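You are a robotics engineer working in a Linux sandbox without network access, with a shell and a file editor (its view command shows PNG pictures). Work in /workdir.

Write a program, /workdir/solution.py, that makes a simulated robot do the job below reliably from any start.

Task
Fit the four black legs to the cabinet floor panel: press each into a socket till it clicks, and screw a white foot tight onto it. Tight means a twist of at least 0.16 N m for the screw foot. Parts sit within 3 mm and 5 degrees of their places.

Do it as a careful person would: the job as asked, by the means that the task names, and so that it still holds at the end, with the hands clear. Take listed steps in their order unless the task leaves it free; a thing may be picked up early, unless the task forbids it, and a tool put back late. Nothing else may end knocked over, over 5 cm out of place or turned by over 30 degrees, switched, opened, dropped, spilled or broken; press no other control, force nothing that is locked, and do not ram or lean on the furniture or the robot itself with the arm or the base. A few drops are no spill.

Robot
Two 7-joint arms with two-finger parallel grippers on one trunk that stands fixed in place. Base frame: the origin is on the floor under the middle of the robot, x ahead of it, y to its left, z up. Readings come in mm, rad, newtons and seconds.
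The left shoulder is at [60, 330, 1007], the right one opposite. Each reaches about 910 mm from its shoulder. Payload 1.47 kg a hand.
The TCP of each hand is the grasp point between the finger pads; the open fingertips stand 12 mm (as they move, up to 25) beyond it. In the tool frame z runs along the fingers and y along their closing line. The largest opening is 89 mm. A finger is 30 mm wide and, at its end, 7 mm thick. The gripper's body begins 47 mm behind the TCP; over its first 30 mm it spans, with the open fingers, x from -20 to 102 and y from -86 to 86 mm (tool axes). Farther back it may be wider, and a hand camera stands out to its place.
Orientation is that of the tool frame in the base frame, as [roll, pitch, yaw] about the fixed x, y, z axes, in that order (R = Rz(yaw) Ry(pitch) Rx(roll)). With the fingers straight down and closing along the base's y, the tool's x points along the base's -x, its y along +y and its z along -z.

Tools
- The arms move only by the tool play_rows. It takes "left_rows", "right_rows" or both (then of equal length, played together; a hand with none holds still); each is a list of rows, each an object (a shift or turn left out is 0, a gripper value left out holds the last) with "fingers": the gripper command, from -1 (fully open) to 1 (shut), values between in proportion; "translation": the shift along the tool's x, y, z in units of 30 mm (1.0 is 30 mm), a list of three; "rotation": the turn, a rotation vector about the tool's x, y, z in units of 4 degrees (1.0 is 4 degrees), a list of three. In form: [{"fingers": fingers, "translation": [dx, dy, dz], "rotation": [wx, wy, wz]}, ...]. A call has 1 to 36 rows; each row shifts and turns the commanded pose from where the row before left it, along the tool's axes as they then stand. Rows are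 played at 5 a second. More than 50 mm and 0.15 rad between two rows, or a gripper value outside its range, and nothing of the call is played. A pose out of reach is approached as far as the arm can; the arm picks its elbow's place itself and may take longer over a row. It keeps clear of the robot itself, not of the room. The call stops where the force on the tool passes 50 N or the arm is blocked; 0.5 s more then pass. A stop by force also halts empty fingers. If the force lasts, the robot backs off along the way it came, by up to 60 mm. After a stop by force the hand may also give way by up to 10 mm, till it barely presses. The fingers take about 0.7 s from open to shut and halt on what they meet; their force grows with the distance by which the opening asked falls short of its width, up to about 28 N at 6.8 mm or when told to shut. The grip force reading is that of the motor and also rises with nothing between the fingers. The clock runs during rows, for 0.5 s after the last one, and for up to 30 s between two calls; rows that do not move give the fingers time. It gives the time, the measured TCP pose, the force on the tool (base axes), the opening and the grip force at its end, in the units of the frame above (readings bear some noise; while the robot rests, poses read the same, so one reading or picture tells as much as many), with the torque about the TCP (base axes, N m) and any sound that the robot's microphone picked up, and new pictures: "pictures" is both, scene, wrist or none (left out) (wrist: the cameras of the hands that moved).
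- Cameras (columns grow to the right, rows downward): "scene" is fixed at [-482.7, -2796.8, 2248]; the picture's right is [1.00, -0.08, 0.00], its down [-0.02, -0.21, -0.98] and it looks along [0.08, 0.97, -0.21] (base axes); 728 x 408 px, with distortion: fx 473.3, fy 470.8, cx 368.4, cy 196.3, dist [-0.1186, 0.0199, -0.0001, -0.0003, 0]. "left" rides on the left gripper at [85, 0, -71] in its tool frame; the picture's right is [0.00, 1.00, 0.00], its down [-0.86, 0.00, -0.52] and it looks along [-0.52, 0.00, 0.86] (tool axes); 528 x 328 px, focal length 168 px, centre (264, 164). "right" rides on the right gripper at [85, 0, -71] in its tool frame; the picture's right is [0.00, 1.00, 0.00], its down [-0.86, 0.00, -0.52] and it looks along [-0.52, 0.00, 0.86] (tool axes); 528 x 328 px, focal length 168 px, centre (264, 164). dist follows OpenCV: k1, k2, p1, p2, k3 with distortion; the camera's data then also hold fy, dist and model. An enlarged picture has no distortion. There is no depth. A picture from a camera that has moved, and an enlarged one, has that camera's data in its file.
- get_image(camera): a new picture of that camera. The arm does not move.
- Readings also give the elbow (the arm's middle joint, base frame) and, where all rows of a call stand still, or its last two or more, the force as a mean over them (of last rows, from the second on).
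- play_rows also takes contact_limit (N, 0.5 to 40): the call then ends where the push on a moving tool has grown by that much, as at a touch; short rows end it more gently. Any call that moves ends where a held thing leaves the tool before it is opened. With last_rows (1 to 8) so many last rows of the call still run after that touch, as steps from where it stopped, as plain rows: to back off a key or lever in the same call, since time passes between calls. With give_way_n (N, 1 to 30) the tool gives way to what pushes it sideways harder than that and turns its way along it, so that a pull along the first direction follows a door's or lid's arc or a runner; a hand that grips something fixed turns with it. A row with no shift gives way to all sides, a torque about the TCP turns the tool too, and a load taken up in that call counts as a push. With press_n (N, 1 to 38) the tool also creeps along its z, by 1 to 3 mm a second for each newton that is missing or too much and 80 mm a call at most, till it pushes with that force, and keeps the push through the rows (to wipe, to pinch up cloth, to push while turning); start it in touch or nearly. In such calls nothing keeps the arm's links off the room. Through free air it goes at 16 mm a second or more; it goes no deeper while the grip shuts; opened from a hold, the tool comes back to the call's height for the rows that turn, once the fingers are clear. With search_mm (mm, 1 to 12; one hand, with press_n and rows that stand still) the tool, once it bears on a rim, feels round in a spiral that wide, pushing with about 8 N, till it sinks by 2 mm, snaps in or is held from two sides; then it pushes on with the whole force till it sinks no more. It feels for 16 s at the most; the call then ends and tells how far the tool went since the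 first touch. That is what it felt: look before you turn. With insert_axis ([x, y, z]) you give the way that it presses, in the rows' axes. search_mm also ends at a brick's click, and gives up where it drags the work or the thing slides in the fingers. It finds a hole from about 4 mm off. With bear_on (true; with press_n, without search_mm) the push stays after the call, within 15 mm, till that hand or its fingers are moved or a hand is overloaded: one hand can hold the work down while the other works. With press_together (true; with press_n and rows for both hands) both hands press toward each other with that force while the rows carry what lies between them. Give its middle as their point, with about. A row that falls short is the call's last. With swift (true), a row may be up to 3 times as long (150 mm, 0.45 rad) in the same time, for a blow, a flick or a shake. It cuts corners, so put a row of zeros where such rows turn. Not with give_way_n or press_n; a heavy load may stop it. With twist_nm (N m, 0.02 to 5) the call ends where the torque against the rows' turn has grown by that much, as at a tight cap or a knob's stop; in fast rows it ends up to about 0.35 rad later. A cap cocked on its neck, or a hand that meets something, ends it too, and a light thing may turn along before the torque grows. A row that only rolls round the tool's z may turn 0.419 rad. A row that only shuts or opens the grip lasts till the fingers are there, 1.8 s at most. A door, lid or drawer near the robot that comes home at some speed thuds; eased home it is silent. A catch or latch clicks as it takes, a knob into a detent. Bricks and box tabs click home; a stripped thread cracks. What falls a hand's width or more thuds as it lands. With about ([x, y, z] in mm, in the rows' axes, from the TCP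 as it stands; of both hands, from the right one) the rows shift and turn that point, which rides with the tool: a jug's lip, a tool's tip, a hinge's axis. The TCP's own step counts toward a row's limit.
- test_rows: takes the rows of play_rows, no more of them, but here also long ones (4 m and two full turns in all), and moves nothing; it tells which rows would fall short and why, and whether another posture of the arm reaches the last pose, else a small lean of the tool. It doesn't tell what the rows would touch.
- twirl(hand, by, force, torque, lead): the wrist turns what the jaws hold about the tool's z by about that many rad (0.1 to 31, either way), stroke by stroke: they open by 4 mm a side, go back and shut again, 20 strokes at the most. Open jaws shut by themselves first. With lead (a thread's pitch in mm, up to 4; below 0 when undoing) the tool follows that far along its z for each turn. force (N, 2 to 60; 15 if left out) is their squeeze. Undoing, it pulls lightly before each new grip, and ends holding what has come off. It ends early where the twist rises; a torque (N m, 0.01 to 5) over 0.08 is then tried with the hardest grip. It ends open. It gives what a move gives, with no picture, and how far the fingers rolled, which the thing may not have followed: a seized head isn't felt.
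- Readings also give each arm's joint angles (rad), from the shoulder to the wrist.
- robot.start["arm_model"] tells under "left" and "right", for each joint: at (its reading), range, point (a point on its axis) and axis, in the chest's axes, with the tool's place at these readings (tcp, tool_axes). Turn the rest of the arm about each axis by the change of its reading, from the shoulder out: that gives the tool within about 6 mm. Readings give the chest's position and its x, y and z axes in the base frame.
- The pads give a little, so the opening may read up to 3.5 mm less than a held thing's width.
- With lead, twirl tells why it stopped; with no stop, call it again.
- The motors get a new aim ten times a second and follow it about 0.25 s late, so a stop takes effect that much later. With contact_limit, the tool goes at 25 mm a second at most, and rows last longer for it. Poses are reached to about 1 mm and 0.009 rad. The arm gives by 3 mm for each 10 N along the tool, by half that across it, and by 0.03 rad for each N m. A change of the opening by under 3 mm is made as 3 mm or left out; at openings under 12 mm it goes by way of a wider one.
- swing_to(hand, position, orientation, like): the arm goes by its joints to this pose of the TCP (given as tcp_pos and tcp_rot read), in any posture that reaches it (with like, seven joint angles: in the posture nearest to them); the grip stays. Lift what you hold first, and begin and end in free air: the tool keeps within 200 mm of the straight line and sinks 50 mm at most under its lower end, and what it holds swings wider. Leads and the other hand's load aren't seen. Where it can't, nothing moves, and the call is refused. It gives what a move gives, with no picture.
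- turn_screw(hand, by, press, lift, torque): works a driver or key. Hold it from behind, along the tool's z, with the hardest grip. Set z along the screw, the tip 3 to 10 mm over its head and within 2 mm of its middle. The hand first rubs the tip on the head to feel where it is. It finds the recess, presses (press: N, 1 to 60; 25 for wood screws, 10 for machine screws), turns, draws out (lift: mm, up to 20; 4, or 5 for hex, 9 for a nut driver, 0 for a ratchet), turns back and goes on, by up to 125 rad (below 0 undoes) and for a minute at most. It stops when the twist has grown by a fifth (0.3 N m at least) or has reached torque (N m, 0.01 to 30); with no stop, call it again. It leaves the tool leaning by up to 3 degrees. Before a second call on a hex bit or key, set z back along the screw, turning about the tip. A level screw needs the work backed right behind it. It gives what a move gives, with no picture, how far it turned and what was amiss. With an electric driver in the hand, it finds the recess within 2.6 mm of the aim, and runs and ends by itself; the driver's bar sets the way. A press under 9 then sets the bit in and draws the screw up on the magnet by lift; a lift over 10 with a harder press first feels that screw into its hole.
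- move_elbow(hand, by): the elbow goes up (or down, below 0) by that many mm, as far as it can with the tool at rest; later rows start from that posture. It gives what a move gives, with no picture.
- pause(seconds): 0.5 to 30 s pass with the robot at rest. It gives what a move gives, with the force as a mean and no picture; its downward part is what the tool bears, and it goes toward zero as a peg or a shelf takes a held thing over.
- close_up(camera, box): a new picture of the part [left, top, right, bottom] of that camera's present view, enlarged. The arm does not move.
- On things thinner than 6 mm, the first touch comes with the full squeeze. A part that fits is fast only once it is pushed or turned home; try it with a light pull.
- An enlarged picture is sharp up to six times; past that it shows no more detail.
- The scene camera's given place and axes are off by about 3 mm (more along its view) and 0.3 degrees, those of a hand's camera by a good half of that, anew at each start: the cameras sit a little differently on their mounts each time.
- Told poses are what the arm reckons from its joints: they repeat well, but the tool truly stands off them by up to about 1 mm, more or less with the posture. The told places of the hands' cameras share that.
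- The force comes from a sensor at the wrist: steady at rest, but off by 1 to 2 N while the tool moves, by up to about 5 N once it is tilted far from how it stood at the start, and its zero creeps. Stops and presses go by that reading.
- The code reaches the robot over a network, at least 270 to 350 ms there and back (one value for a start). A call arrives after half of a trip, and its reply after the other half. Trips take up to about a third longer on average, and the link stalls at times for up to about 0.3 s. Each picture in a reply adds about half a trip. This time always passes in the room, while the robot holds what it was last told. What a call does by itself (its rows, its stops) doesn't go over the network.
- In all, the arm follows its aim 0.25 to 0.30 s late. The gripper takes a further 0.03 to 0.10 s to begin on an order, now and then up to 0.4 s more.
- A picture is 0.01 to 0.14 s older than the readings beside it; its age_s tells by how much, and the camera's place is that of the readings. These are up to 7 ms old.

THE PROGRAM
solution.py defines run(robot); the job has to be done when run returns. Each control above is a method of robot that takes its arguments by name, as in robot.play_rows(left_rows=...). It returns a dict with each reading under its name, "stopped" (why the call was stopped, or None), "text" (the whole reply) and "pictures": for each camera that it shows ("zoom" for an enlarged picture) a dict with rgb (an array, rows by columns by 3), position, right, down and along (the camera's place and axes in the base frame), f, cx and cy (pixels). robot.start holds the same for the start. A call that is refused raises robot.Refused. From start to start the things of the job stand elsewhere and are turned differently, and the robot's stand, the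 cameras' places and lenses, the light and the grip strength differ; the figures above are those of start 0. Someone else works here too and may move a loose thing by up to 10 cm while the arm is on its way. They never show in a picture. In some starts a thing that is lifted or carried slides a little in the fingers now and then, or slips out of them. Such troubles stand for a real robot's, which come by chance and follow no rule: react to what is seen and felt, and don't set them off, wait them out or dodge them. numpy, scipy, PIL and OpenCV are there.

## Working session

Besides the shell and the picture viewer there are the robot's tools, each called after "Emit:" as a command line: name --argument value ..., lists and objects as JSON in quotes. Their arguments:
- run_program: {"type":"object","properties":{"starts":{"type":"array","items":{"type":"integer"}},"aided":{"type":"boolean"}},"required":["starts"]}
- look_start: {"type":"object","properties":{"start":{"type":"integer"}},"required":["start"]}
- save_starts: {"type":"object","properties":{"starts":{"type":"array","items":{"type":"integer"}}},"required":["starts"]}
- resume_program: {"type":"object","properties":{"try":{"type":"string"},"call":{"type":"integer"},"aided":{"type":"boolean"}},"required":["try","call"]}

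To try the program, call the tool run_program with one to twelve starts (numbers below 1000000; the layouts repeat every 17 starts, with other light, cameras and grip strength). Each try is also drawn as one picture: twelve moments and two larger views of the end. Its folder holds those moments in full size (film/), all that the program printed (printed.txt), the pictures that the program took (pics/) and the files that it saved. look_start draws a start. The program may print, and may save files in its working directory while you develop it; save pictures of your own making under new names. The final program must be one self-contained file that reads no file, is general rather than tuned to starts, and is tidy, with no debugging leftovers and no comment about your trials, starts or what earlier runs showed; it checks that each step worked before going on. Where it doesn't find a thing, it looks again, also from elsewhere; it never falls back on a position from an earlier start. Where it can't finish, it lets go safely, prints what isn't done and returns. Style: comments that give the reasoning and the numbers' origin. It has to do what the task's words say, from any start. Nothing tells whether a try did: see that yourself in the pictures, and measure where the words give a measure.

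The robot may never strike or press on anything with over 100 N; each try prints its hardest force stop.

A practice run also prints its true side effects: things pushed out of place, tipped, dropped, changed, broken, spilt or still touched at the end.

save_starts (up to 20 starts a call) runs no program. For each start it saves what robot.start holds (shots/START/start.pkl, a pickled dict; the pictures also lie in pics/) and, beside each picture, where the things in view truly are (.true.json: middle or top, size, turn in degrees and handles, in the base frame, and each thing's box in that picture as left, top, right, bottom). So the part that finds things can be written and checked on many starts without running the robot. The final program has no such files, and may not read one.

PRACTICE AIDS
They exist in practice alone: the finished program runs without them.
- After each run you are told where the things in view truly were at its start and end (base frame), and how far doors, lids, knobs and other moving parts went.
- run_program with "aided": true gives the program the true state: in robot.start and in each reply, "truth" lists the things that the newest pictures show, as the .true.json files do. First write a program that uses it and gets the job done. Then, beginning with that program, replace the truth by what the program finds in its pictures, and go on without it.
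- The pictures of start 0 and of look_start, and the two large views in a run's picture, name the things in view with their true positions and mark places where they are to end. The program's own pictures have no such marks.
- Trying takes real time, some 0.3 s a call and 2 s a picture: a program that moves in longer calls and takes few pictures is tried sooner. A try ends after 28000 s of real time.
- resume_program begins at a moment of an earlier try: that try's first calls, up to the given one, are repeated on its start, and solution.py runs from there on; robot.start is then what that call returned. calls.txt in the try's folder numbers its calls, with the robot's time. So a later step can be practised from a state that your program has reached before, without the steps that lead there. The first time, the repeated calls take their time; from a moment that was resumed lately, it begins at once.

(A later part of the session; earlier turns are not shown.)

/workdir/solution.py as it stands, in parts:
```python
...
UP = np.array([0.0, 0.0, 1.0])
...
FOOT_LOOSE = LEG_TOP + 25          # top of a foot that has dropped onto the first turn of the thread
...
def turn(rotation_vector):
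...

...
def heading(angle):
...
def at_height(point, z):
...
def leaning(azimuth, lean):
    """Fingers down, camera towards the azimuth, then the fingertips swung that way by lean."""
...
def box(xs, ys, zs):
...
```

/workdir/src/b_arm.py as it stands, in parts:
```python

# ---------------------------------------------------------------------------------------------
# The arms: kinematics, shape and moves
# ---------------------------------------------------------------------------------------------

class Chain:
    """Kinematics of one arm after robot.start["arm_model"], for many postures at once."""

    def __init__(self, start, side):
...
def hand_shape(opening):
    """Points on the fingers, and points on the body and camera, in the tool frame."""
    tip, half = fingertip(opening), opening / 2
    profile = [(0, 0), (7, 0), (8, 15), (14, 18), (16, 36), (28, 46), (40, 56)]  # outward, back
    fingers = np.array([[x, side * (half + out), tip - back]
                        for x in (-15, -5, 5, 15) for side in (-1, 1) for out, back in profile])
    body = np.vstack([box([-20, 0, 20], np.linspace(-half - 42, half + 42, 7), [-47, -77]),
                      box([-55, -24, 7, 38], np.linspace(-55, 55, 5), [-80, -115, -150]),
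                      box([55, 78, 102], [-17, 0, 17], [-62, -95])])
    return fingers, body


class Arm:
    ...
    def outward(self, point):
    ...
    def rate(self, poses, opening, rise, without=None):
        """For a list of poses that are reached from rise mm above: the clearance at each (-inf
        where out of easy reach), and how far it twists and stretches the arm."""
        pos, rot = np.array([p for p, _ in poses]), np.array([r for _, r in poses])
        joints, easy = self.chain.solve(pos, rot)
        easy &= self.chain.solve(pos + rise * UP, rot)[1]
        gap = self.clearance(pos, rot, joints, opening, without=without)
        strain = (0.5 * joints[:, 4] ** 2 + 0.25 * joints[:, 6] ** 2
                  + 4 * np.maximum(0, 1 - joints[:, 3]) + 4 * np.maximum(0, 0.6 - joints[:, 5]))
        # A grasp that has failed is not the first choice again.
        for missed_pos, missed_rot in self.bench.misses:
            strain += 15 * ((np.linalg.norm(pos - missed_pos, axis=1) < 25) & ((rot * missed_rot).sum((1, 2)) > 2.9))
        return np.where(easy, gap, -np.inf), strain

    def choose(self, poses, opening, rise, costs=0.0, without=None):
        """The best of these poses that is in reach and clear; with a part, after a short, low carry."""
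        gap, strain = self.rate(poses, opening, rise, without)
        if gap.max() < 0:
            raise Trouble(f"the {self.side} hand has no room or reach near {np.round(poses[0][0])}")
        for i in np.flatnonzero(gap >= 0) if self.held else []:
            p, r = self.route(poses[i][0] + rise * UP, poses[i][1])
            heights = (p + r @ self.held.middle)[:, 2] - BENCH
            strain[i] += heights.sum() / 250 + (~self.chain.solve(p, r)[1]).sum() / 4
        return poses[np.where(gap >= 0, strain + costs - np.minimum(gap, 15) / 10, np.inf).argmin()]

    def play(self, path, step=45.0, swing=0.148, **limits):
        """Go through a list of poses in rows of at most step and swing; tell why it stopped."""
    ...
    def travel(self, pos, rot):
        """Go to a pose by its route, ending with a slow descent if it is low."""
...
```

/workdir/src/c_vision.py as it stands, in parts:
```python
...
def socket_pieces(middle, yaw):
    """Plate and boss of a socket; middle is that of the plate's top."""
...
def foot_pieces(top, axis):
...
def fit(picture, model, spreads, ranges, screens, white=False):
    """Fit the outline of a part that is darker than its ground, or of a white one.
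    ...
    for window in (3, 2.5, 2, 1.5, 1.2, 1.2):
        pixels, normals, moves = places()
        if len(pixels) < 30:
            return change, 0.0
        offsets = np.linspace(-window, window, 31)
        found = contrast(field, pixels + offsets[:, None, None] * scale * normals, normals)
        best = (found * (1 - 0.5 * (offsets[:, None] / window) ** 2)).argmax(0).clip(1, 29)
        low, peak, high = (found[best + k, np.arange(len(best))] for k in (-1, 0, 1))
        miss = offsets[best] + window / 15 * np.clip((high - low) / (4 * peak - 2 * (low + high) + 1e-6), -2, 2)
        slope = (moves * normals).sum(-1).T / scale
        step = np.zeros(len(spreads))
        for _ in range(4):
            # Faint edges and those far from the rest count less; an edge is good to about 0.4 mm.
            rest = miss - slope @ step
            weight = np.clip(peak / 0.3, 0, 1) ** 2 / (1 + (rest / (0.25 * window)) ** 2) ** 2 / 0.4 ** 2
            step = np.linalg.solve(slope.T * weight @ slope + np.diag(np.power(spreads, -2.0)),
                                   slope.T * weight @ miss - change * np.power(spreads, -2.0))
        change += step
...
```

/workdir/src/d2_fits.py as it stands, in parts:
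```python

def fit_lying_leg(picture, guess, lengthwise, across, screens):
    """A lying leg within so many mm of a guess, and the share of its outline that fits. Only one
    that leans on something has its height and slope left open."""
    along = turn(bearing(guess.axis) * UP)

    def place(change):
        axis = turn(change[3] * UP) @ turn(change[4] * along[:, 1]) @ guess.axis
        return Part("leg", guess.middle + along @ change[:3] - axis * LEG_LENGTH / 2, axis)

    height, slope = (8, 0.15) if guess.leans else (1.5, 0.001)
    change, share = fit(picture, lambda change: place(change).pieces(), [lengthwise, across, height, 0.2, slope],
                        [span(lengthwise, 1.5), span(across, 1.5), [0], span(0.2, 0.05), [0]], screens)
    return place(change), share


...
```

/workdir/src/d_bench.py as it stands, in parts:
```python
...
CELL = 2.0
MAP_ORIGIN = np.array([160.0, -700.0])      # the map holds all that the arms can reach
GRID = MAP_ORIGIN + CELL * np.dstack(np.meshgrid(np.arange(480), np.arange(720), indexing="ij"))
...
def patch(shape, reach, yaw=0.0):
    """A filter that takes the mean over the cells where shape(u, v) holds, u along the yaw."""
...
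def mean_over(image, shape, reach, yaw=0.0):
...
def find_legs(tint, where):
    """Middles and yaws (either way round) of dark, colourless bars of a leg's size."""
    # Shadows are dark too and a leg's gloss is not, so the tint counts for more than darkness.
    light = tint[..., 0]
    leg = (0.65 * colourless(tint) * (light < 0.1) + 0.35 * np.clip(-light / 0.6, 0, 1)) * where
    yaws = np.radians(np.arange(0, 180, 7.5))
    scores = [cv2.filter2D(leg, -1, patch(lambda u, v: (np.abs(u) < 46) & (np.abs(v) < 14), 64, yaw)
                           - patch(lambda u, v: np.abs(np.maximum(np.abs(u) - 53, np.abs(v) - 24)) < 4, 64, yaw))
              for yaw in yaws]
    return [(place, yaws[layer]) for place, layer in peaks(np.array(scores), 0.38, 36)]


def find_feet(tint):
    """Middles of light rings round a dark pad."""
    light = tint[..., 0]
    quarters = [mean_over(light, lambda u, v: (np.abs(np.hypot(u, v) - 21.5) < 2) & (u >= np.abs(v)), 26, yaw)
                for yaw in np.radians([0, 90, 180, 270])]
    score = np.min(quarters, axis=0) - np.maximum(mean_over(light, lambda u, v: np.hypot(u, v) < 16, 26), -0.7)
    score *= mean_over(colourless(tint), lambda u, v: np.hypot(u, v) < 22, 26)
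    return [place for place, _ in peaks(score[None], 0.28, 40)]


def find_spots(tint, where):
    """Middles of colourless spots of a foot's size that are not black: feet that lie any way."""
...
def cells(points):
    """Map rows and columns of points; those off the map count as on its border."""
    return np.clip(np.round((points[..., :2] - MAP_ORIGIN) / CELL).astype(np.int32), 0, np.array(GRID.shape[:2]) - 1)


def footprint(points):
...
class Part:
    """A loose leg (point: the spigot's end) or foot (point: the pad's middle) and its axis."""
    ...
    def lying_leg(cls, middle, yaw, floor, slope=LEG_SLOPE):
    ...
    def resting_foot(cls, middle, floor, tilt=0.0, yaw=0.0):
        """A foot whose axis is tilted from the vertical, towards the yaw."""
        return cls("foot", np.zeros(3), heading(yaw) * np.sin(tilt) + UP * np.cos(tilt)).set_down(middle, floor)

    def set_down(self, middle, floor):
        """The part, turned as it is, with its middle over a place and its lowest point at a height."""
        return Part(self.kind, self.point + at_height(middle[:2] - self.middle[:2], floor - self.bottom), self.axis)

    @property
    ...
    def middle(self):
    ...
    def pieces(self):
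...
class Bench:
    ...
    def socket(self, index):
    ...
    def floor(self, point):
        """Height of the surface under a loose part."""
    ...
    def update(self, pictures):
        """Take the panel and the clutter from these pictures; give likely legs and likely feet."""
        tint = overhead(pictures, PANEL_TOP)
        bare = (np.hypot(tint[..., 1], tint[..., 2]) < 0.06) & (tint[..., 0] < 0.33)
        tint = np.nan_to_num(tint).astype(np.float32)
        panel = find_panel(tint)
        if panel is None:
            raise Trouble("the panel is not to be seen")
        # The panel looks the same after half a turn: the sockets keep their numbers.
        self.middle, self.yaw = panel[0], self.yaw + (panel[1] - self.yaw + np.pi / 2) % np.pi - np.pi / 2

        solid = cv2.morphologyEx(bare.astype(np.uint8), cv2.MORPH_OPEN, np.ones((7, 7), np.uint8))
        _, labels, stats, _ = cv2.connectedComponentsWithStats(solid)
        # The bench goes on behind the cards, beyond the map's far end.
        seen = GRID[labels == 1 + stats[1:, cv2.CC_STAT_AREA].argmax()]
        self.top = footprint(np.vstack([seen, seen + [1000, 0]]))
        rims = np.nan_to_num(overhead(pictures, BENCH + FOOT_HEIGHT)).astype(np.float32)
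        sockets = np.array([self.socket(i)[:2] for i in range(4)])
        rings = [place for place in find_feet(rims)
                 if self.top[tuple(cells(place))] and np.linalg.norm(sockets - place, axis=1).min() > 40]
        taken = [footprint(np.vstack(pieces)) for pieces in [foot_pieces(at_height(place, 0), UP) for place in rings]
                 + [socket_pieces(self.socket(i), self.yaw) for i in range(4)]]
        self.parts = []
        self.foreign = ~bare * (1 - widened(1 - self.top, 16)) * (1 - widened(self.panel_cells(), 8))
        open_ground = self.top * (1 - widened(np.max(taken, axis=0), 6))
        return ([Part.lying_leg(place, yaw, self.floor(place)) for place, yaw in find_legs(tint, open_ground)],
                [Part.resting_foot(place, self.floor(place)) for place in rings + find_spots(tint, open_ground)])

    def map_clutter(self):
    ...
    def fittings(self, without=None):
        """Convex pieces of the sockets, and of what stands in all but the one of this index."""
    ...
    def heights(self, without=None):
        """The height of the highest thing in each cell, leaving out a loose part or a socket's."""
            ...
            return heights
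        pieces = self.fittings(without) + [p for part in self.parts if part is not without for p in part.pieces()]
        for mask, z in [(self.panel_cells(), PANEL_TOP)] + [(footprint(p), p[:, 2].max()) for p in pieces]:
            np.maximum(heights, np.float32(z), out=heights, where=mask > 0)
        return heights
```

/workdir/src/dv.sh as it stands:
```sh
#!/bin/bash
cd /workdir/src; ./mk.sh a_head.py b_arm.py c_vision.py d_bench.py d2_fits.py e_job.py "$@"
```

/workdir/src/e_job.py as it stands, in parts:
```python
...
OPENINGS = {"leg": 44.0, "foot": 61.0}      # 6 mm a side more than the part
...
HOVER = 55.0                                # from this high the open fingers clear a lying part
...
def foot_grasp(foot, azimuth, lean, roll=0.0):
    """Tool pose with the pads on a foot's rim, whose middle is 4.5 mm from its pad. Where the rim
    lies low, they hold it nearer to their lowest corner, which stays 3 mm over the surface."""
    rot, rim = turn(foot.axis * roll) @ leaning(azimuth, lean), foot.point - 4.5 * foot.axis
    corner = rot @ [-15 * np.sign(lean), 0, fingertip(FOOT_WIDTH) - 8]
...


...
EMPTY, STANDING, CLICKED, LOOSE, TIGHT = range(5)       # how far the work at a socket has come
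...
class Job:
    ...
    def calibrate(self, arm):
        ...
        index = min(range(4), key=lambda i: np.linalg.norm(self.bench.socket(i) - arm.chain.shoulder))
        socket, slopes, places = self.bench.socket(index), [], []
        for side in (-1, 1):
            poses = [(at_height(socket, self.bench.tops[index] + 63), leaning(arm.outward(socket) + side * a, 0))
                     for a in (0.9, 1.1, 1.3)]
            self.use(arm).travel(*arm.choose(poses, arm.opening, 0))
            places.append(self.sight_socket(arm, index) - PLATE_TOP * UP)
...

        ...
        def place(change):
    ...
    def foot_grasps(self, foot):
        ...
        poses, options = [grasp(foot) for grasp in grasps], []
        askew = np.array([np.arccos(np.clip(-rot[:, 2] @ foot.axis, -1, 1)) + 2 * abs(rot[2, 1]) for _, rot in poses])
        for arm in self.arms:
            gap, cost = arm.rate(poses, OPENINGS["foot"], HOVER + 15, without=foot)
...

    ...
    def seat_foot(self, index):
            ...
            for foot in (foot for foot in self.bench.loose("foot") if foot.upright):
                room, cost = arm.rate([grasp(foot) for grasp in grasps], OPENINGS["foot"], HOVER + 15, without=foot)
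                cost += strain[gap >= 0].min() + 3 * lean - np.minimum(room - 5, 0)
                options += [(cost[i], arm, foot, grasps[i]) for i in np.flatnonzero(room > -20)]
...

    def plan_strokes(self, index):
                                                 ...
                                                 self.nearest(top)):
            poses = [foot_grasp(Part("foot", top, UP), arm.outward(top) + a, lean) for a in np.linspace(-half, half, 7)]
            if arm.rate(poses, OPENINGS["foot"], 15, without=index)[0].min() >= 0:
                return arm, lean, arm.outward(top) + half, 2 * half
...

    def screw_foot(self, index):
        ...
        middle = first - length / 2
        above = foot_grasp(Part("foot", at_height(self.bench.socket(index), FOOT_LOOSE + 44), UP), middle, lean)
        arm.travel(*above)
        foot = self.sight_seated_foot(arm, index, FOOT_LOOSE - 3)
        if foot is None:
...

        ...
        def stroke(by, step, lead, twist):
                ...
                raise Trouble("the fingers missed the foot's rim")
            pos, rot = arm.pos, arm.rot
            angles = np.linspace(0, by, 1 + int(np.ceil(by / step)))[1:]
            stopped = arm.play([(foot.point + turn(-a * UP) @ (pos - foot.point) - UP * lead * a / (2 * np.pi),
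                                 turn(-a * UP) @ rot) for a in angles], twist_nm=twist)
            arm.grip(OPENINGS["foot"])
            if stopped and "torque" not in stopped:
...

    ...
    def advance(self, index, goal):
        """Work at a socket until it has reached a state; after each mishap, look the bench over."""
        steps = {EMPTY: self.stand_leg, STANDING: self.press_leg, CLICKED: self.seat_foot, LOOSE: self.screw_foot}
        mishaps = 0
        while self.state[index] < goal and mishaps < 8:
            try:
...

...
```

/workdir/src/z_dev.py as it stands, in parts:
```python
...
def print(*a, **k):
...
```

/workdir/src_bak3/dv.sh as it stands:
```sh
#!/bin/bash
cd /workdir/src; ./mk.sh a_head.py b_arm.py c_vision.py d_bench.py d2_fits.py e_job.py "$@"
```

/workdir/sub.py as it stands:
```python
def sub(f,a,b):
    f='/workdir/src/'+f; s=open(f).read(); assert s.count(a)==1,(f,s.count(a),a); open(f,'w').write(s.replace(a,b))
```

```bash
cd /workdir; cp -r src src_bak4; cat > /tmp/tidy.py <<'EOF'
from sub import sub
sub('b_arm.py', '''            strain += 15 * ((np.linalg.norm(pos - missed_pos, axis=1) < 25) & ((rot * missed_rot).sum((1, 2)) > 2.9))
''', '''            alike = (rot * missed_rot).sum((1, 2)) > 1 + 2 * np.cos(0.32)
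            strain += 15 * (alike & (np.linalg.norm(pos - missed_pos, axis=1) < 25))
''')
sub('b_arm.py', '''        """The best of these poses that is in reach and clear; with a part, after a short, low carry."""
''', '''        """The best of these poses that is in reach and clear; with a part, the end of a short, low carry."""
''')
sub('b_arm.py', '''        for i in np.flatnonzero(gap >= 0) if self.held else []:
''', '''        # A row 250 mm over the bench, or four rows at the edge of reach, weigh as one unit of strain.
        for i in np.flatnonzero(gap >= 0) if self.held else []:
''')
sub('b_arm.py', '''    body = np.vstack([box([-20, 0, 20]''', '''    # The fingers' links, the motor's housing (wider than the data give, to be safe) and the camera.
    body = np.vstack([box([-20, 0, 20]''')
sub('c_vision.py', '''        miss = offsets[best] + window / 15 * np.clip((high - low) / (4 * peak - 2 * (low + high) + 1e-6), -2, 2)
''', '''        vertex = (high - low) / (4 * peak - 2 * (low + high) + 1e-6)     # of a parabola through the three
        miss = offsets[best] + window / 15 * np.clip(vertex, -2, 2)
''')
sub('d_bench.py', '''    scores = [cv2.filter2D(leg, -1, patch(lambda u, v: (np.abs(u) < 46) & (np.abs(v) < 14), 64, yaw)
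                           - patch(lambda u, v: np.abs(np.maximum(np.abs(u) - 53, np.abs(v) - 24)) < 4, 64, yaw))
              for yaw in yaws]
''', '''
    def bar(u, v):
        return (np.abs(u) < 46) & (np.abs(v) < 14)

    def border(u, v):
        return np.abs(np.maximum(np.abs(u) - 53, np.abs(v) - 24)) < 4

    scores = [cv2.filter2D(leg, -1, patch(bar, 64, yaw) - patch(border, 64, yaw)) for yaw in yaws]
''')
sub('d_bench.py', '''    quarters = [mean_over(light, lambda u, v: (np.abs(np.hypot(u, v) - 21.5) < 2) & (u >= np.abs(v)), 26, yaw)
                for yaw in np.radians([0, 90, 180, 270])]
    score = np.min(quarters, axis=0) - np.maximum(mean_over(light, lambda u, v: np.hypot(u, v) < 16, 26), -0.7)
''', '''
    def quarter(u, v):
        return (np.abs(np.hypot(u, v) - 21.5) < 2) & (u >= np.abs(v))

    ring = np.min([mean_over(light, quarter, 26, yaw) for yaw in np.radians([0, 90, 180, 270])], axis=0)
    score = ring - np.maximum(mean_over(light, lambda u, v: np.hypot(u, v) < 16, 26), -0.7)
''')
sub('d_bench.py', '''    return np.clip(np.round((points[..., :2] - MAP_ORIGIN) / CELL).astype(np.int32), 0, np.array(GRID.shape[:2]) - 1)
''', '''    at = np.round((points[..., :2] - MAP_ORIGIN) / CELL).astype(np.int32)
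    return np.clip(at, 0, np.array(GRID.shape[:2]) - 1)
''')
sub('d_bench.py', '''        return cls("foot", np.zeros(3), heading(yaw) * np.sin(tilt) + UP * np.cos(tilt)).set_down(middle, floor)
''', '''        axis = heading(yaw) * np.sin(tilt) + UP * np.cos(tilt)
        return cls("foot", np.zeros(3), axis).set_down(middle, floor)
''')
sub('d_bench.py', '''        return Part(self.kind, self.point + at_height(middle[:2] - self.middle[:2], floor - self.bottom), self.axis)
''', '''        shift = at_height(middle[:2] - self.middle[:2], floor - self.bottom)
        return Part(self.kind, self.point + shift, self.axis)
''')
sub('d_bench.py', '''        taken = [footprint(np.vstack(pieces)) for pieces in [foot_pieces(at_height(place, 0), UP) for place in rings]
                 + [socket_pieces(self.socket(i), self.yaw) for i in range(4)]]
''', '''        taken = [footprint(np.vstack(foot_pieces(at_height(place, 0), UP))) for place in rings]
        taken += [footprint(np.vstack(socket_pieces(self.socket(i), self.yaw))) for i in range(4)]
''')
sub('d_bench.py', '''        return ([Part.lying_leg(place, yaw, self.floor(place)) for place, yaw in find_legs(tint, open_ground)],
                [Part.resting_foot(place, self.floor(place)) for place in rings + find_spots(tint, open_ground)])
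''', '''        bars, spots = find_legs(tint, open_ground), rings + find_spots(tint, open_ground)
        return ([Part.lying_leg(place, yaw, self.floor(place)) for place, yaw in bars],
                [Part.resting_foot(place, self.floor(place)) for place in spots])
''')
sub('d_bench.py', '''        pieces = self.fittings(without) + [p for part in self.parts if part is not without for p in part.pieces()]
''', '''        pieces = self.fittings(without)
        pieces += [piece for part in self.parts if part is not without for piece in part.pieces()]
''')
sub('d2_fits.py', '''
def fit_lying_leg(''', '''

# ---------------------------------------------------------------------------------------------
# From a rough place to an exact one
# ---------------------------------------------------------------------------------------------

def fit_lying_leg(''')
sub('d2_fits.py', '''    change, share = fit(picture, lambda change: place(change).pieces(), [lengthwise, across, height, 0.2, slope],
''', '''    change, share = fit(picture, lambda change: place(change).pieces(),
                        [lengthwise, across, height, 0.2, slope],
''')
sub('e_job.py', '''            poses = [(at_height(socket, self.bench.tops[index] + 63), leaning(arm.outward(socket) + side * a, 0))
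                     for a in (0.9, 1.1, 1.3)]
''', '''            poses = [(above, leaning(arm.outward(socket) + side * a, 0)) for a in (0.9, 1.1, 1.3)]
''')
sub('e_job.py', '''        socket, slopes, places = self.bench.socket(index), [], []
''', '''        socket, slopes, places = self.bench.socket(index), [], []
        above = at_height(socket, self.bench.tops[index] + 63)
''')
sub('e_job.py', '''        askew = np.array([np.arccos(np.clip(-rot[:, 2] @ foot.axis, -1, 1)) + 2 * abs(rot[2, 1]) for _, rot in poses])
''', '''        # A roll gets round a neighbour, but lifts one finger off the rim's middle: it counts double.
        askew = np.array([np.arccos(np.clip(-rot[:, 2] @ foot.axis, -1, 1)) + 2 * abs(rot[2, 1])
                          for _, rot in poses])
''')
sub('e_job.py', '''                room, cost = arm.rate([grasp(foot) for grasp in grasps], OPENINGS["foot"], HOVER + 15, without=foot)
''', '''                poses = [grasp(foot) for grasp in grasps]
                room, cost = arm.rate(poses, OPENINGS["foot"], HOVER + 15, without=foot)
''')
sub('e_job.py', '''            poses = [foot_grasp(Part("foot", top, UP), arm.outward(top) + a, lean) for a in np.linspace(-half, half, 7)]
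''', '''            azimuths = arm.outward(top) + np.linspace(-half, half, 7)
            poses = [foot_grasp(Part("foot", top, UP), azimuth, lean) for azimuth in azimuths]
''')
sub('e_job.py', '''        above = foot_grasp(Part("foot", at_height(self.bench.socket(index), FOOT_LOOSE + 44), UP), middle, lean)
        arm.travel(*above)
''', '''        above = Part("foot", at_height(self.bench.socket(index), FOOT_LOOSE + 44), UP)
        arm.travel(*foot_grasp(above, middle, lean))
''')
sub('e_job.py', '''            pos, rot = arm.pos, arm.rot
            angles = np.linspace(0, by, 1 + int(np.ceil(by / step)))[1:]
            stopped = arm.play([(foot.point + turn(-a * UP) @ (pos - foot.point) - UP * lead * a / (2 * np.pi),
                                 turn(-a * UP) @ rot) for a in angles], twist_nm=twist)
''', '''            offset, rot = arm.pos - foot.point, arm.rot
            angles = np.linspace(0, by, 1 + int(np.ceil(by / step)))[1:]
            stopped = arm.play([(foot.point + turn(-a * UP) @ offset - UP * lead * a / (2 * np.pi),
                                 turn(-a * UP) @ rot) for a in angles], twist_nm=twist)
''')
sub('e_job.py', '''        steps = {EMPTY: self.stand_leg, STANDING: self.press_leg, CLICKED: self.seat_foot, LOOSE: self.screw_foot}
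''', '''        steps = {EMPTY: self.stand_leg, STANDING: self.press_leg,
                 CLICKED: self.seat_foot, LOOSE: self.screw_foot}
''')
sub('e_job.py', '''    """Tool pose with the pads on a foot's rim, whose middle is 4.5 mm from its pad. Where the rim
    lies low, they hold it nearer to their lowest corner, which stays 3 mm over the surface."""
''', '''    """Tool pose with the pads on a foot's rim, whose middle is 4.5 mm from its pad, rolled about the
    foot's axis. Where the rim lies low, they hold it nearer to their lowest corner, which stays
    3 mm over the surface."""
''')
EOF
python /tmp/tidy.py; src/dv.sh; awk 'length>108{print FILENAME":"FNR": "length}' solution.py; python -m pyflakes solution.py 2>&1 | head; python -c "
import numpy as np; print(1+2*np.cos(0.32))"; time python kin.py 0 3 7 2>&1 | tail -20
```

```text
solution.py:243: 109
python3.13: No module named pyflakes
2.898470836164882
leg rows/run 116  mean fall 57  sum fall/run 6639  rows fall>50: 65  >110: 0  x<550&fall>30: 15
foot rows/run 67  mean fall 98  sum fall/run 6565  rows fall>50: 58  >110: 31  x<550&fall>30: 10
carries/run 10.0 travel rows 525.6666666666666 q min [-0.81 -0.6   0.    0.81 -1.49  0.59 -3.07] max [1.2  1.1  0.   2.4  1.1  1.48 2.53] cpu 47.875077045
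q7 beyond 2.9: 6 [[ 0.18 -0.38  0.    2.14  0.    1.38 -2.96]
 [ 0.18 -0.38  0.    2.14  0.    1.38 -2.96]
 [ 0.07  0.09  0.    1.82 -0.    1.23 -3.07]
 [ 0.07  0.09  0.    1.82 -0.    1.23 -3.07]]
real	0m49.450s
user	0m48.067s
sys	0m0.492s
```

```bash
cd /workdir; python - <<'EOF'
from sub import sub
sub('b_arm.py', '''"""The best of these poses that is in reach and clear; with a part, the end of a short, low carry."""''', '''"""The best of these poses that is in reach and clear; a held part favours a short, low carry."""''')
EOF
src/dv.sh; python -m py_compile solution.py; md5sum solution.py
```

```text
c7972959813ada738e03b26eff4b1262  solution.py
```

Emit:
run_program --starts '[102,103,104,105,106,107]'

```text
start 102: the program ran to its end; ended at 1261 s after 526 calls; force stops 0; side effects: none; picture: runs/037_start102/film.png
truly, at the start (base frame, mm): cabinet leg middle [673.0, 210.0, 757.0], turned -102.0 degrees; cabinet leg middle [575.0, 242.0, 757.0], turned 91.0 degrees; cabinet leg middle [451.0, 174.0, 757.0], turned 152.0 degrees; cabinet leg middle [741.0, 262.0, 757.0], turned 7.0 degrees; screw foot middle [702.0, -252.0, 756.0], turned -53.0 degrees; screw foot middle [386.0, -266.0, 756.0], turned 145.0 degrees; screw foot middle [811.0, -303.0, 756.0], turned 71.0 degrees; screw foot middle [701.0, -343.0, 756.0], turned 12.0 degrees; blue pipe stub middle [580.0, 345.0, 780.0], turned -90.0 degrees; cabinet floor panel middle [645.0, -35.0, 759.0], turned -90.0 degrees; red pipe stub middle [630.0, 345.0, 780.0], turned -90.0 degrees; blue pipe stub middle [580.0, 395.0, 780.0], turned -90.0 degrees; red pipe stub middle [630.0, 395.0, 780.0], turned -90.0 degrees; pipe block middle [605.0, 395.0, 752.0], turned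 -90.0 degrees; pressure gauge middle [700.0, 355.0, 757.0], turned -90.0 degrees; blue pipe stub middle [580.0, 445.0, 780.0], turned -90.0 degrees
truly, at the end (base frame, mm): cabinet leg middle [705.0, 77.0, 809.0], turned -145.0 degrees; cabinet leg middle [580.0, -143.0, 809.0], turned 25.0 degrees; cabinet leg middle [704.0, -143.0, 809.0], turned -124.0 degrees; cabinet leg middle [581.0, 77.0, 809.0], turned 36.0 degrees; screw foot middle [580.0, -143.0, 855.0], turned -98.0 degrees; screw foot middle [705.0, 77.0, 855.0], turned 165.0 degrees; screw foot middle [581.0, 77.0, 855.0], turned 86.0 degrees; screw foot middle [704.0, -143.0, 855.0], turned 7.0 degrees; blue pipe stub middle [580.0, 445.0, 780.0], turned -90.0 degrees; blue pipe stub middle [580.0, 395.0, 780.0], turned -90.0 degrees; red pipe stub middle [630.0, 445.0, 780.0], turned -90.0 degrees; blue pipe stub middle [580.0, 345.0, 780.0], turned -90.0 degrees; red pipe stub middle [630.0, 395.0, 780.0], turned -90.0 degrees; pipe block middle [605.0, 395.0, 752.0], turned -90.0 degrees; red pipe stub middle [630.0, 345.0, 780.0], turned -90.0 degrees
Socket 3: the fingers have missed the foot; looking again.
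Done: four legs have clicked, and four feet are tight.

start 103: the program ran to its end; ended at 1368 s after 546 calls; force stops 0; side effects: none; picture: runs/037_start103/film.png
truly, at the start (base frame, mm): cabinet leg middle [776.0, 249.0, 757.0], turned -84.0 degrees; cabinet leg middle [391.0, 114.0, 757.0], turned 83.0 degrees; cabinet leg middle [609.0, 242.0, 757.0], turned 32.0 degrees; cabinet leg middle [741.0, 153.0, 757.0], turned 1.0 degrees; screw foot middle [463.0, -225.0, 756.0], turned 16.0 degrees; screw foot middle [621.0, -277.0, 756.0], turned 41.0 degrees; screw foot middle [877.0, -282.0, 756.0], turned 53.0 degrees; screw foot middle [739.0, -261.0, 756.0], turned -116.0 degrees; cabinet floor panel middle [645.0, -35.0, 759.0], turned -90.0 degrees; blue pipe stub middle [580.0, 345.0, 780.0], turned -90.0 degrees
truly, at the end (base frame, mm): cabinet leg middle [583.0, 72.0, 809.0], turned 70.0 degrees; cabinet leg middle [707.0, -148.0, 809.0], turned 132.0 degrees; cabinet leg middle [583.0, -148.0, 809.0], turned -111.0 degrees; screw foot middle [583.0, -148.0, 855.0], turned 11.0 degrees; screw foot middle [583.0, 72.0, 855.0], turned -45.0 degrees; screw foot middle [707.0, -148.0, 855.0], turned -148.0 degrees; pipe block middle [605.0, 395.0, 752.0], turned -90.0 degrees
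Socket 4: the socket is no longer at [584.  74. 761.]; looking again.
Done: four legs have clicked, and four feet are tight.

start 104: the program ran to its end; ended at 1347 s after 539 calls; force stops 0; side effects: none; picture: runs/037_start104/film.png
truly, at the start (base frame, mm): cabinet leg middle [637.0, 177.0, 757.0], turned -139.0 degrees; cabinet leg middle [575.0, 213.0, 757.0], turned 120.0 degrees; cabinet leg middle [746.0, 180.0, 757.0], turned 40.0 degrees; cabinet leg middle [773.0, 264.0, 757.0], turned -113.0 degrees; screw foot middle [479.0, -220.0, 756.0], turned -74.0 degrees; screw foot middle [596.0, -252.0, 756.0], turned 7.0 degrees; screw foot middle [682.0, -256.0, 756.0], turned 163.0 degrees; screw foot middle [695.0, -339.0, 756.0], turned 55.0 degrees; blue pipe stub middle [580.0, 345.0, 780.0], turned -90.0 degrees; red pipe stub middle [630.0, 345.0, 780.0], turned -90.0 degrees; blue pipe stub middle [580.0, 395.0, 780.0], turned -90.0 degrees; red pipe stub middle [630.0, 395.0, 780.0], turned -90.0 degrees; blue pipe stub middle [580.0, 445.0, 780.0], turned -90.0 degrees; pipe block middle [605.0, 395.0, 752.0], turned -90.0 degrees; cabinet floor panel middle [645.0, -35.0, 759.0], turned -90.0 degrees; red pipe stub middle [630.0, 445.0, 780.0], turned -90.0 degrees
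truly, at the end (base frame, mm): cabinet leg middle [709.0, 71.0, 809.0], turned -166.0 degrees; cabinet leg middle [584.0, -149.0, 809.0], turned 26.0 degrees; cabinet leg middle [585.0, 71.0, 809.0], turned 89.0 degrees; cabinet leg middle [708.0, -149.0, 809.0], turned 53.0 degrees; screw foot middle [709.0, 71.0, 855.0], turned -35.0 degrees; screw foot middle [584.0, -149.0, 855.0], turned -43.0 degrees; screw foot middle [585.0, 71.0, 855.0], turned 120.0 degrees; screw foot middle [708.0, -149.0, 855.0], turned 0.0 degrees; pipe block middle [605.0, 395.0, 752.0], turned -90.0 degrees
Socket 2: the fingers have missed the foot; looking again.
Done: four legs have clicked, and four feet are tight.

start 105: the program ran to its end; ended at 1202 s after 494 calls; force stops 0; side effects: none; picture: runs/037_start105/film.png
truly, at the start (base frame, mm): cabinet leg middle [806.0, 201.0, 757.0], turned -100.0 degrees; cabinet leg middle [442.0, 256.0, 757.0], turned -24.0 degrees; cabinet leg middle [466.0, 30.0, 757.0], turned 66.0 degrees; cabinet leg middle [546.0, 244.0, 757.0], turned 110.0 degrees; screw foot middle [700.0, -260.0, 756.0], turned 98.0 degrees; screw foot middle [484.0, -289.0, 756.0], turned -100.0 degrees; screw foot middle [471.0, -186.0, 756.0], turned 139.0 degrees; screw foot middle [613.0, -368.0, 756.0], turned -147.0 degrees; blue pipe stub middle [580.0, 345.0, 780.0], turned -90.0 degrees; red pipe stub middle [630.0, 345.0, 780.0], turned -90.0 degrees; blue pipe stub middle [580.0, 395.0, 780.0], turned -90.0 degrees; red pipe stub middle [630.0, 395.0, 780.0], turned -90.0 degrees; blue pipe stub middle [580.0, 445.0, 780.0], turned -90.0 degrees; pipe block middle [605.0, 395.0, 752.0], turned -90.0 degrees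; red pipe stub middle [630.0, 445.0, 780.0], turned -90.0 degrees; cabinet floor panel middle [645.0, -35.0, 759.0], turned -90.0 degrees
truly, at the end (base frame, mm): cabinet leg middle [587.0, 75.0, 809.0], turned -11.0 degrees; cabinet leg middle [711.0, 74.0, 809.0], turned 177.0 degrees; cabinet leg middle [709.0, -146.0, 809.0], turned 131.0 degrees; cabinet leg middle [585.0, -145.0, 809.0], turned 46.0 degrees; screw foot middle [709.0, -146.0, 855.0], turned 76.0 degrees; screw foot middle [587.0, 75.0, 855.0], turned -131.0 degrees; screw foot middle [711.0, 74.0, 855.0], turned 125.0 degrees; screw foot middle [585.0, -145.0, 855.0], turned -155.0 degrees; blue pipe stub middle [580.0, 445.0, 780.0], turned -90.0 degrees; blue pipe stub middle [580.0, 395.0, 780.0], turned -90.0 degrees; red pipe stub middle [630.0, 445.0, 780.0], turned -90.0 degrees; blue pipe stub middle [580.0, 345.0, 780.0], turned -90.0 degrees; red pipe stub middle [630.0, 395.0, 780.0], turned -90.0 degrees; pipe block middle [605.0, 395.0, 752.0], turned -90.0 degrees; red pipe stub middle [630.0, 345.0, 780.0], turned -90.0 degrees
Done: four legs have clicked, and four feet are tight.

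start 106: the program ran to its end; ended at 1255 s after 524 calls; force stops 0; side effects: none; picture: runs/037_start106/film.png
truly, at the start (base frame, mm): cabinet leg middle [431.0, 221.0, 757.0], turned -158.0 degrees; cabinet leg middle [602.0, 197.0, 757.0], turned -16.0 degrees; cabinet leg middle [617.0, 128.0, 757.0], turned -4.0 degrees; cabinet leg middle [722.0, 171.0, 757.0], turned -88.0 degrees; screw foot middle [719.0, -289.0, 756.0], turned 13.0 degrees; screw foot middle [521.0, -319.0, 756.0], turned 68.0 degrees; screw foot middle [564.0, -409.0, 756.0], turned 144.0 degrees; screw foot middle [737.0, -377.0, 756.0], turned -62.0 degrees; blue pipe stub middle [580.0, 295.0, 780.0], turned -90.0 degrees; red pipe stub middle [630.0, 295.0, 780.0], turned -90.0 degrees; blue pipe stub middle [580.0, 345.0, 780.0], turned -90.0 degrees; red pipe stub middle [630.0, 345.0, 780.0], turned -90.0 degrees; pipe block middle [605.0, 345.0, 752.0], turned -90.0 degrees; blue pipe stub middle [580.0, 395.0, 780.0], turned -90.0 degrees; cabinet floor panel middle [645.0, -85.0, 759.0], turned -90.0 degrees; pressure gauge middle [700.0, 305.0, 757.0], turned -90.0 degrees
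truly, at the end (base frame, mm): cabinet leg middle [707.0, -192.0, 809.0], turned 72.0 degrees; cabinet leg middle [584.0, 29.0, 809.0], turned 34.0 degrees; cabinet leg middle [708.0, 28.0, 809.0], turned -171.0 degrees; cabinet leg middle [583.0, -191.0, 809.0], turned 155.0 degrees; screw foot middle [584.0, 29.0, 855.0], turned -3.0 degrees; screw foot middle [583.0, -191.0, 855.0], turned 71.0 degrees; screw foot middle [707.0, -192.0, 855.0], turned 126.0 degrees; screw foot middle [708.0, 28.0, 855.0], turned -77.0 degrees; blue pipe stub middle [580.0, 395.0, 780.0], turned -90.0 degrees; blue pipe stub middle [580.0, 345.0, 780.0], turned -90.0 degrees; red pipe stub middle [630.0, 395.0, 780.0], turned -90.0 degrees; blue pipe stub middle [580.0, 295.0, 780.0], turned -90.0 degrees; red pipe stub middle [630.0, 345.0, 780.0], turned -90.0 degrees; pipe block middle [605.0, 345.0, 752.0], turned -90.0 degrees; red pipe stub middle [630.0, 295.0, 780.0], turned -90.0 degrees
Socket 3: the right hand was stopped near [ 522. -317.  784.]: stopped in row 10 (right hand): the force on the tool changed by as much as was asked; the commanded pose now lies on the row's line, as far along as the tool got; looking again.
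Done: four legs have clicked, and four feet are tight.

start 107: the program ran to its end; ended at 1294 s after 536 calls; force stops 0; side effects: none; picture: runs/037_start107/film.png
truly, at the start (base frame, mm): cabinet leg middle [406.0, 161.0, 757.0], turned 164.0 degrees; cabinet leg middle [404.0, 81.0, 757.0], turned -10.0 degrees; cabinet leg middle [666.0, 204.0, 757.0], turned -120.0 degrees; cabinet leg middle [754.0, 198.0, 757.0], turned -43.0 degrees; screw foot middle [598.0, -236.0, 756.0], turned -58.0 degrees; screw foot middle [489.0, -336.0, 756.0], turned 56.0 degrees; screw foot middle [641.0, -319.0, 756.0], turned -126.0 degrees; screw foot middle [735.0, -278.0, 756.0], turned 176.0 degrees; cabinet floor panel middle [645.0, -35.0, 759.0], turned -90.0 degrees; blue pipe stub middle [580.0, 345.0, 780.0], turned -90.0 degrees
truly, at the end (base frame, mm): cabinet leg middle [585.0, -148.0, 809.0], turned -115.0 degrees; cabinet leg middle [709.0, -148.0, 809.0], turned 68.0 degrees; cabinet leg middle [586.0, 72.0, 809.0], turned 102.0 degrees; screw foot middle [585.0, -148.0, 855.0], turned -70.0 degrees; screw foot middle [586.0, 72.0, 855.0], turned 22.0 degrees; screw foot middle [709.0, -148.0, 855.0], turned -162.0 degrees; pipe block middle [605.0, 395.0, 752.0], turned -90.0 degrees
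Socket 4: the leg is no longer at [756. 197. 757.]; looking again.
Done: four legs have clicked, and four feet are tight.
```

View /workdir/runs/037_start103/film.png

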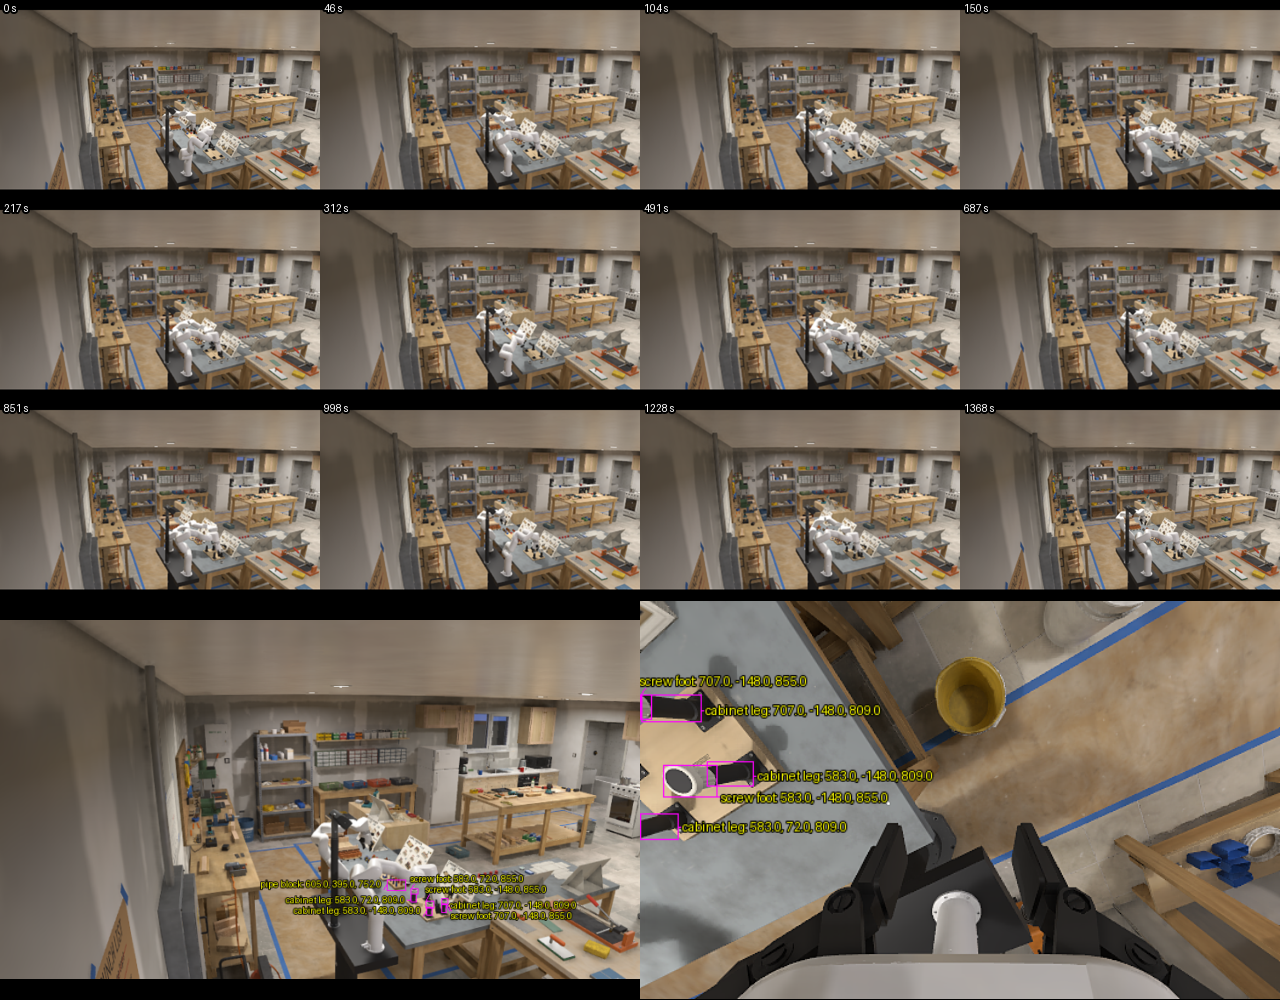

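```bash
cd /workdir; ls runs/037_start103 runs/037_start103/film; ls runs/037_start103/pics | wc -l; head -c 1500 runs/037_start103/calls.txt; cat st.py | head -40
```

```text
runs/037_start103:
calls.txt
film
film.png
pics
printed.txt
solution.py

runs/037_start103/film:
00_0s.png
01_46s.png
02_104s.png
03_150s.png
04_217s.png
05_312s.png
06_491s.png
07_687s.png
08_851s.png
09_998s.png
10_1228s.png
11_1368s.png
158
1 7.4 s play_rows
2 14.2 s play_rows
3 14.6 s get_image
4 18.1 s play_rows
5 18.4 s get_image
6 21.4 s play_rows
7 21.8 s get_image
8 25.1 s play_rows
9 25.6 s get_image
10 29.8 s play_rows
11 31.4 s move_elbow
12 33.9 s play_rows
13 34.4 s get_image
14 37.8 s play_rows
15 38.3 s get_image
16 42.1 s play_rows
17 42.4 s get_image
18 45.8 s play_rows
19 46.2 s get_image
20 53.7 s play_rows
21 58.2 s play_rows
22 58.6 s close_up
23 63.5 s play_rows
24 64.0 s close_up
25 69.1 s play_rows
26 74.1 s play_rows
27 74.5 s close_up
28 79.3 s play_rows
29 80.7 s move_elbow
30 81.0 s close_up
31 84.7 s play_rows
32 85.1 s close_up
33 90.0 s play_rows
34 90.4 s close_up
35 94.1 s play_rows
36 94.5 s close_up
37 97.3 s play_rows
38 97.6 s close_up
39 103.8 s play_rows
40 108.7 s play_rows
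41 109.1 s close_up
42 112.5 s play_rows
43 112.8 s close_up
44 115.7 s play_rows
45 116.2 s close_up
46 119.6 s play_rows
47 120.0 s close_up
48 124.9 s play_rows
49 126.4 s play_rows
50 131.8 s play_rows
51 133.4 s move_elbow
52 133.7 s close_up
53 135.2 s play_rows
54 138.2 s play_rows
55 139.7 s play_rows
56 140.8 s play_rows
57 142.2 s play_rows
58 148.1 s play_rows
59 149.7 s move_elbow
60 150.1 s close_up
61 150.9 s close_up
62 152.9 s play_rows
63 154.1 s play_rows
64 156.6 s play_rows
65 158.5 s play_rows
66 159.7 s play_rows
67 160.8 s play_rows
68 163.8 s play_rows
69 165.2 s play_rows
70 173.1 s play_rows
71 174.8 s move_elbow
72 180.1 s play_rows
73 181.8 s play_rows
74 184.2 s move_elbow
75 import sys,glob,re
# compact story of runs matching a prefix
for d in sorted(glob.glob(f'/workdir/runs/{sys.argv[1]}*')):
    print('==',d.split('/')[-1]); n=0; last=None; cnt=0
    for l in open(d+'/log.txt'):
        m=re.match(r' *(\d+) t',l)
        if m: n=int(m.group(1))
        if 'passed its limit' in l and m: print(n,'FORCE STOP',l[:90])
        if 'injected slip' in l or 'FOUND' in l: continue
        if re.search('ODD .|PRINT|INJECTED|Traceback|Error',l):
            t=re.sub(r' +',' ',l.strip()).replace('PRINT ','').replace('; looking again.','').replace('; the commanded pose is now the measured one','').replace('.0','').replace('Socket ','S')[:150]
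            k=re.sub(r'[-\d.]+','',t)
            if len(sys.argv)<3 and t.startswith('INJ'): continue
            cnt+=1
            if cnt<=40 and (k!=last or not t.startswith('ODD')): print(n,t)
            if t.startswith('ODD'): last=k
            if t.startswith('INJ') or 'held thing' in t: last=None
        if 'INJECTED' in l: last=None
```

```bash
cd /workdir; for s in 102 103 104 106 107; do echo == $s; ls runs/037_start$s/pics | grep png | tr '\n' ' ' | sed 's/.png//g' | cut -c1-1500; echo; done; cat runs/037_start103/printed.txt
```

```text
== 102
000_left 000_right 000_scene 005_right 007_right 010_right 012_right 017_left 020_left 022_left 025_left 029_zoom 032_zoom 037_zoom 040_zoom 042_zoom 045_zoom 047_zoom 050_zoom 054_zoom 056_zoom 058_zoom 061_zoom 065_zoom 076_zoom 077_zoom 087_zoom 105_zoom 114_zoom 115_zoom 125_zoom 144_zoom 159_zoom 168_zoom 169_zoom 184_zoom 201_zoom 215_zoom 224_zoom 225_zoom 233_zoom 250_zoom 257_zoom 258_zoom 266_zoom 319_zoom 323_zoom 331_zoom 332_zoom 339_zoom 390_zoom 395_zoom 401_right 404_right 406_right 408_right 410_right 412_right 415_left 417_left 419_left 421_left 423_left 425_left 429_zoom 431_zoom 433_zoom 437_zoom 444_zoom 445_zoom 461_zoom 515_zoom 518_zoom 525_zoom 526_zoom 534_zoom 584_zoom 

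== 103
000_left 000_right 000_scene 005_right 007_right 010_right 012_right 017_left 020_left 022_left 025_left 029_zoom 032_zoom 036_zoom 041_zoom 043_zoom 046_zoom 048_zoom 051_zoom 055_zoom 058_zoom 060_zoom 063_zoom 070_zoom 080_zoom 081_zoom 098_zoom 119_zoom 134_zoom 142_zoom 143_zoom 152_zoom 170_zoom 185_zoom 193_zoom 194_zoom 203_zoom 221_zoom 238_zoom 245_zoom 246_zoom 257_zoom 271_zoom 279_zoom 280_zoom 287_zoom 338_zoom 344_zoom 351_zoom 352_zoom 360_zoom 411_zoom 415_zoom 423_zoom 424_zoom 431_zoom 481_zoom 485_zoom 493_zoom 494_zoom 502_right 505_right 508_right 510_right 512_right 514_right 518_left 520_left 522_left 524_left 526_left 528_left 530_zoom 533_zoom 537_zoom 544_zoom 545_zoom 553_zoom 603_zoom 

== 104
000_left 000_right 000_scene 005_right 007_right 010_right 012_right 017_left 020_left 022_left 025_left 030_zoom 033_zoom 038_zoom 041_zoom 043_zoom 046_zoom 048_zoom 051_zoom 055_zoom 057_zoom 060_zoom 062_zoom 069_zoom 078_zoom 079_zoom 090_zoom 107_zoom 123_zoom 131_zoom 132_zoom 141_zoom 155_zoom 172_zoom 179_zoom 180_zoom 189_zoom 206_zoom 223_zoom 230_zoom 231_zoom 246_zoom 262_zoom 269_zoom 270_zoom 278_zoom 334_zoom 340_zoom 347_right 349_right 352_right 354_right 356_right 358_right 362_left 364_left 366_left 368_left 370_left 373_left 375_zoom 378_zoom 380_zoom 382_zoom 387_zoom 394_zoom 395_zoom 402_zoom 452_zoom 458_zoom 465_zoom 466_zoom 473_zoom 526_zoom 530_zoom 537_zoom 538_zoom 546_zoom 598_zoom 

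== 106
000_left 000_right 000_scene 005_right 007_right 010_right 012_right 017_left 020_left 022_left 025_left 029_zoom 032_zoom 037_zoom 040_zoom 042_zoom 045_zoom 047_zoom 050_zoom 054_zoom 056_zoom 059_zoom 061_zoom 065_zoom 075_zoom 076_zoom 086_zoom 106_zoom 121_zoom 129_zoom 130_zoom 139_zoom 159_zoom 174_zoom 181_zoom 182_zoom 194_zoom 210_zoom 224_zoom 232_zoom 233_zoom 242_zoom 259_zoom 266_zoom 267_zoom 275_zoom 326_zoom 329_zoom 336_zoom 337_zoom 346_zoom 402_zoom 407_zoom 411_right 413_right 415_right 418_right 420_right 422_right 425_left 427_left 429_left 431_left 433_left 435_left 439_zoom 442_zoom 444_zoom 447_zoom 454_zoom 455_zoom 462_zoom 511_zoom 515_zoom 522_zoom 523_zoom 532_zoom 581_zoom 

== 107
000_left 000_right 000_scene 005_right 007_right 010_right 012_right 017_left 020_left 022_left 025_left 031_zoom 034_zoom 038_zoom 041_zoom 044_zoom 047_zoom 049_zoom 052_zoom 056_zoom 058_zoom 061_zoom 063_zoom 069_zoom 079_zoom 080_zoom 095_zoom 112_zoom 121_zoom 122_zoom 132_zoom 151_zoom 160_zoom 161_zoom 175_zoom 191_zoom 196_right 199_right 203_right 205_right 207_right 209_right 212_left 215_left 217_left 219_left 221_left 223_left 226_zoom 227_zoom 229_zoom 232_zoom 234_zoom 236_zoom 239_zoom 244_zoom 258_zoom 266_zoom 267_zoom 280_zoom 298_zoom 305_zoom 306_zoom 314_zoom 371_zoom 376_zoom 383_zoom 384_zoom 392_zoom 448_zoom 453_zoom 460_zoom 461_zoom 469_zoom 519_zoom 523_zoom 530_zoom 531_zoom 539_zoom 595_zoom 

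Socket 4: the socket is no longer at [584.  74. 761.]; looking again.
Done: four legs have clicked, and four feet are tight.
```

```bash
cd /workdir; cat > mont.py <<'EOF'
import sys,cv2,numpy as np
# montage: args run:pic ...
ims=[]
for a in sys.argv[1:]:
    r,p=a.split(':'); import glob
    f=glob.glob(f'/workdir/runs/{r}/pics/{p}*.png')[0]
    im=cv2.resize(cv2.imread(f),(420,261)); cv2.putText(im,f'{r.split("_")[-1]} {p}',(4,16),0,0.55,(0,255,255),2); ims.append(im)
while len(ims)%3: ims.append(np.zeros_like(ims[0]))
cv2.imwrite('/workdir/pics/m.png',np.vstack([np.hstack(ims[i:i+3]) for i in range(0,len(ims),3)]))
EOF
python mont.py 037_start103:485 037_start103:493 037_start103:494 037_start103:510 037_start103:524 037_start103:545 037_start102:395 037_start102:431 037_start102:433 037_start104:340 037_start106:407 037_start107:191
```

```text
(no output)
```

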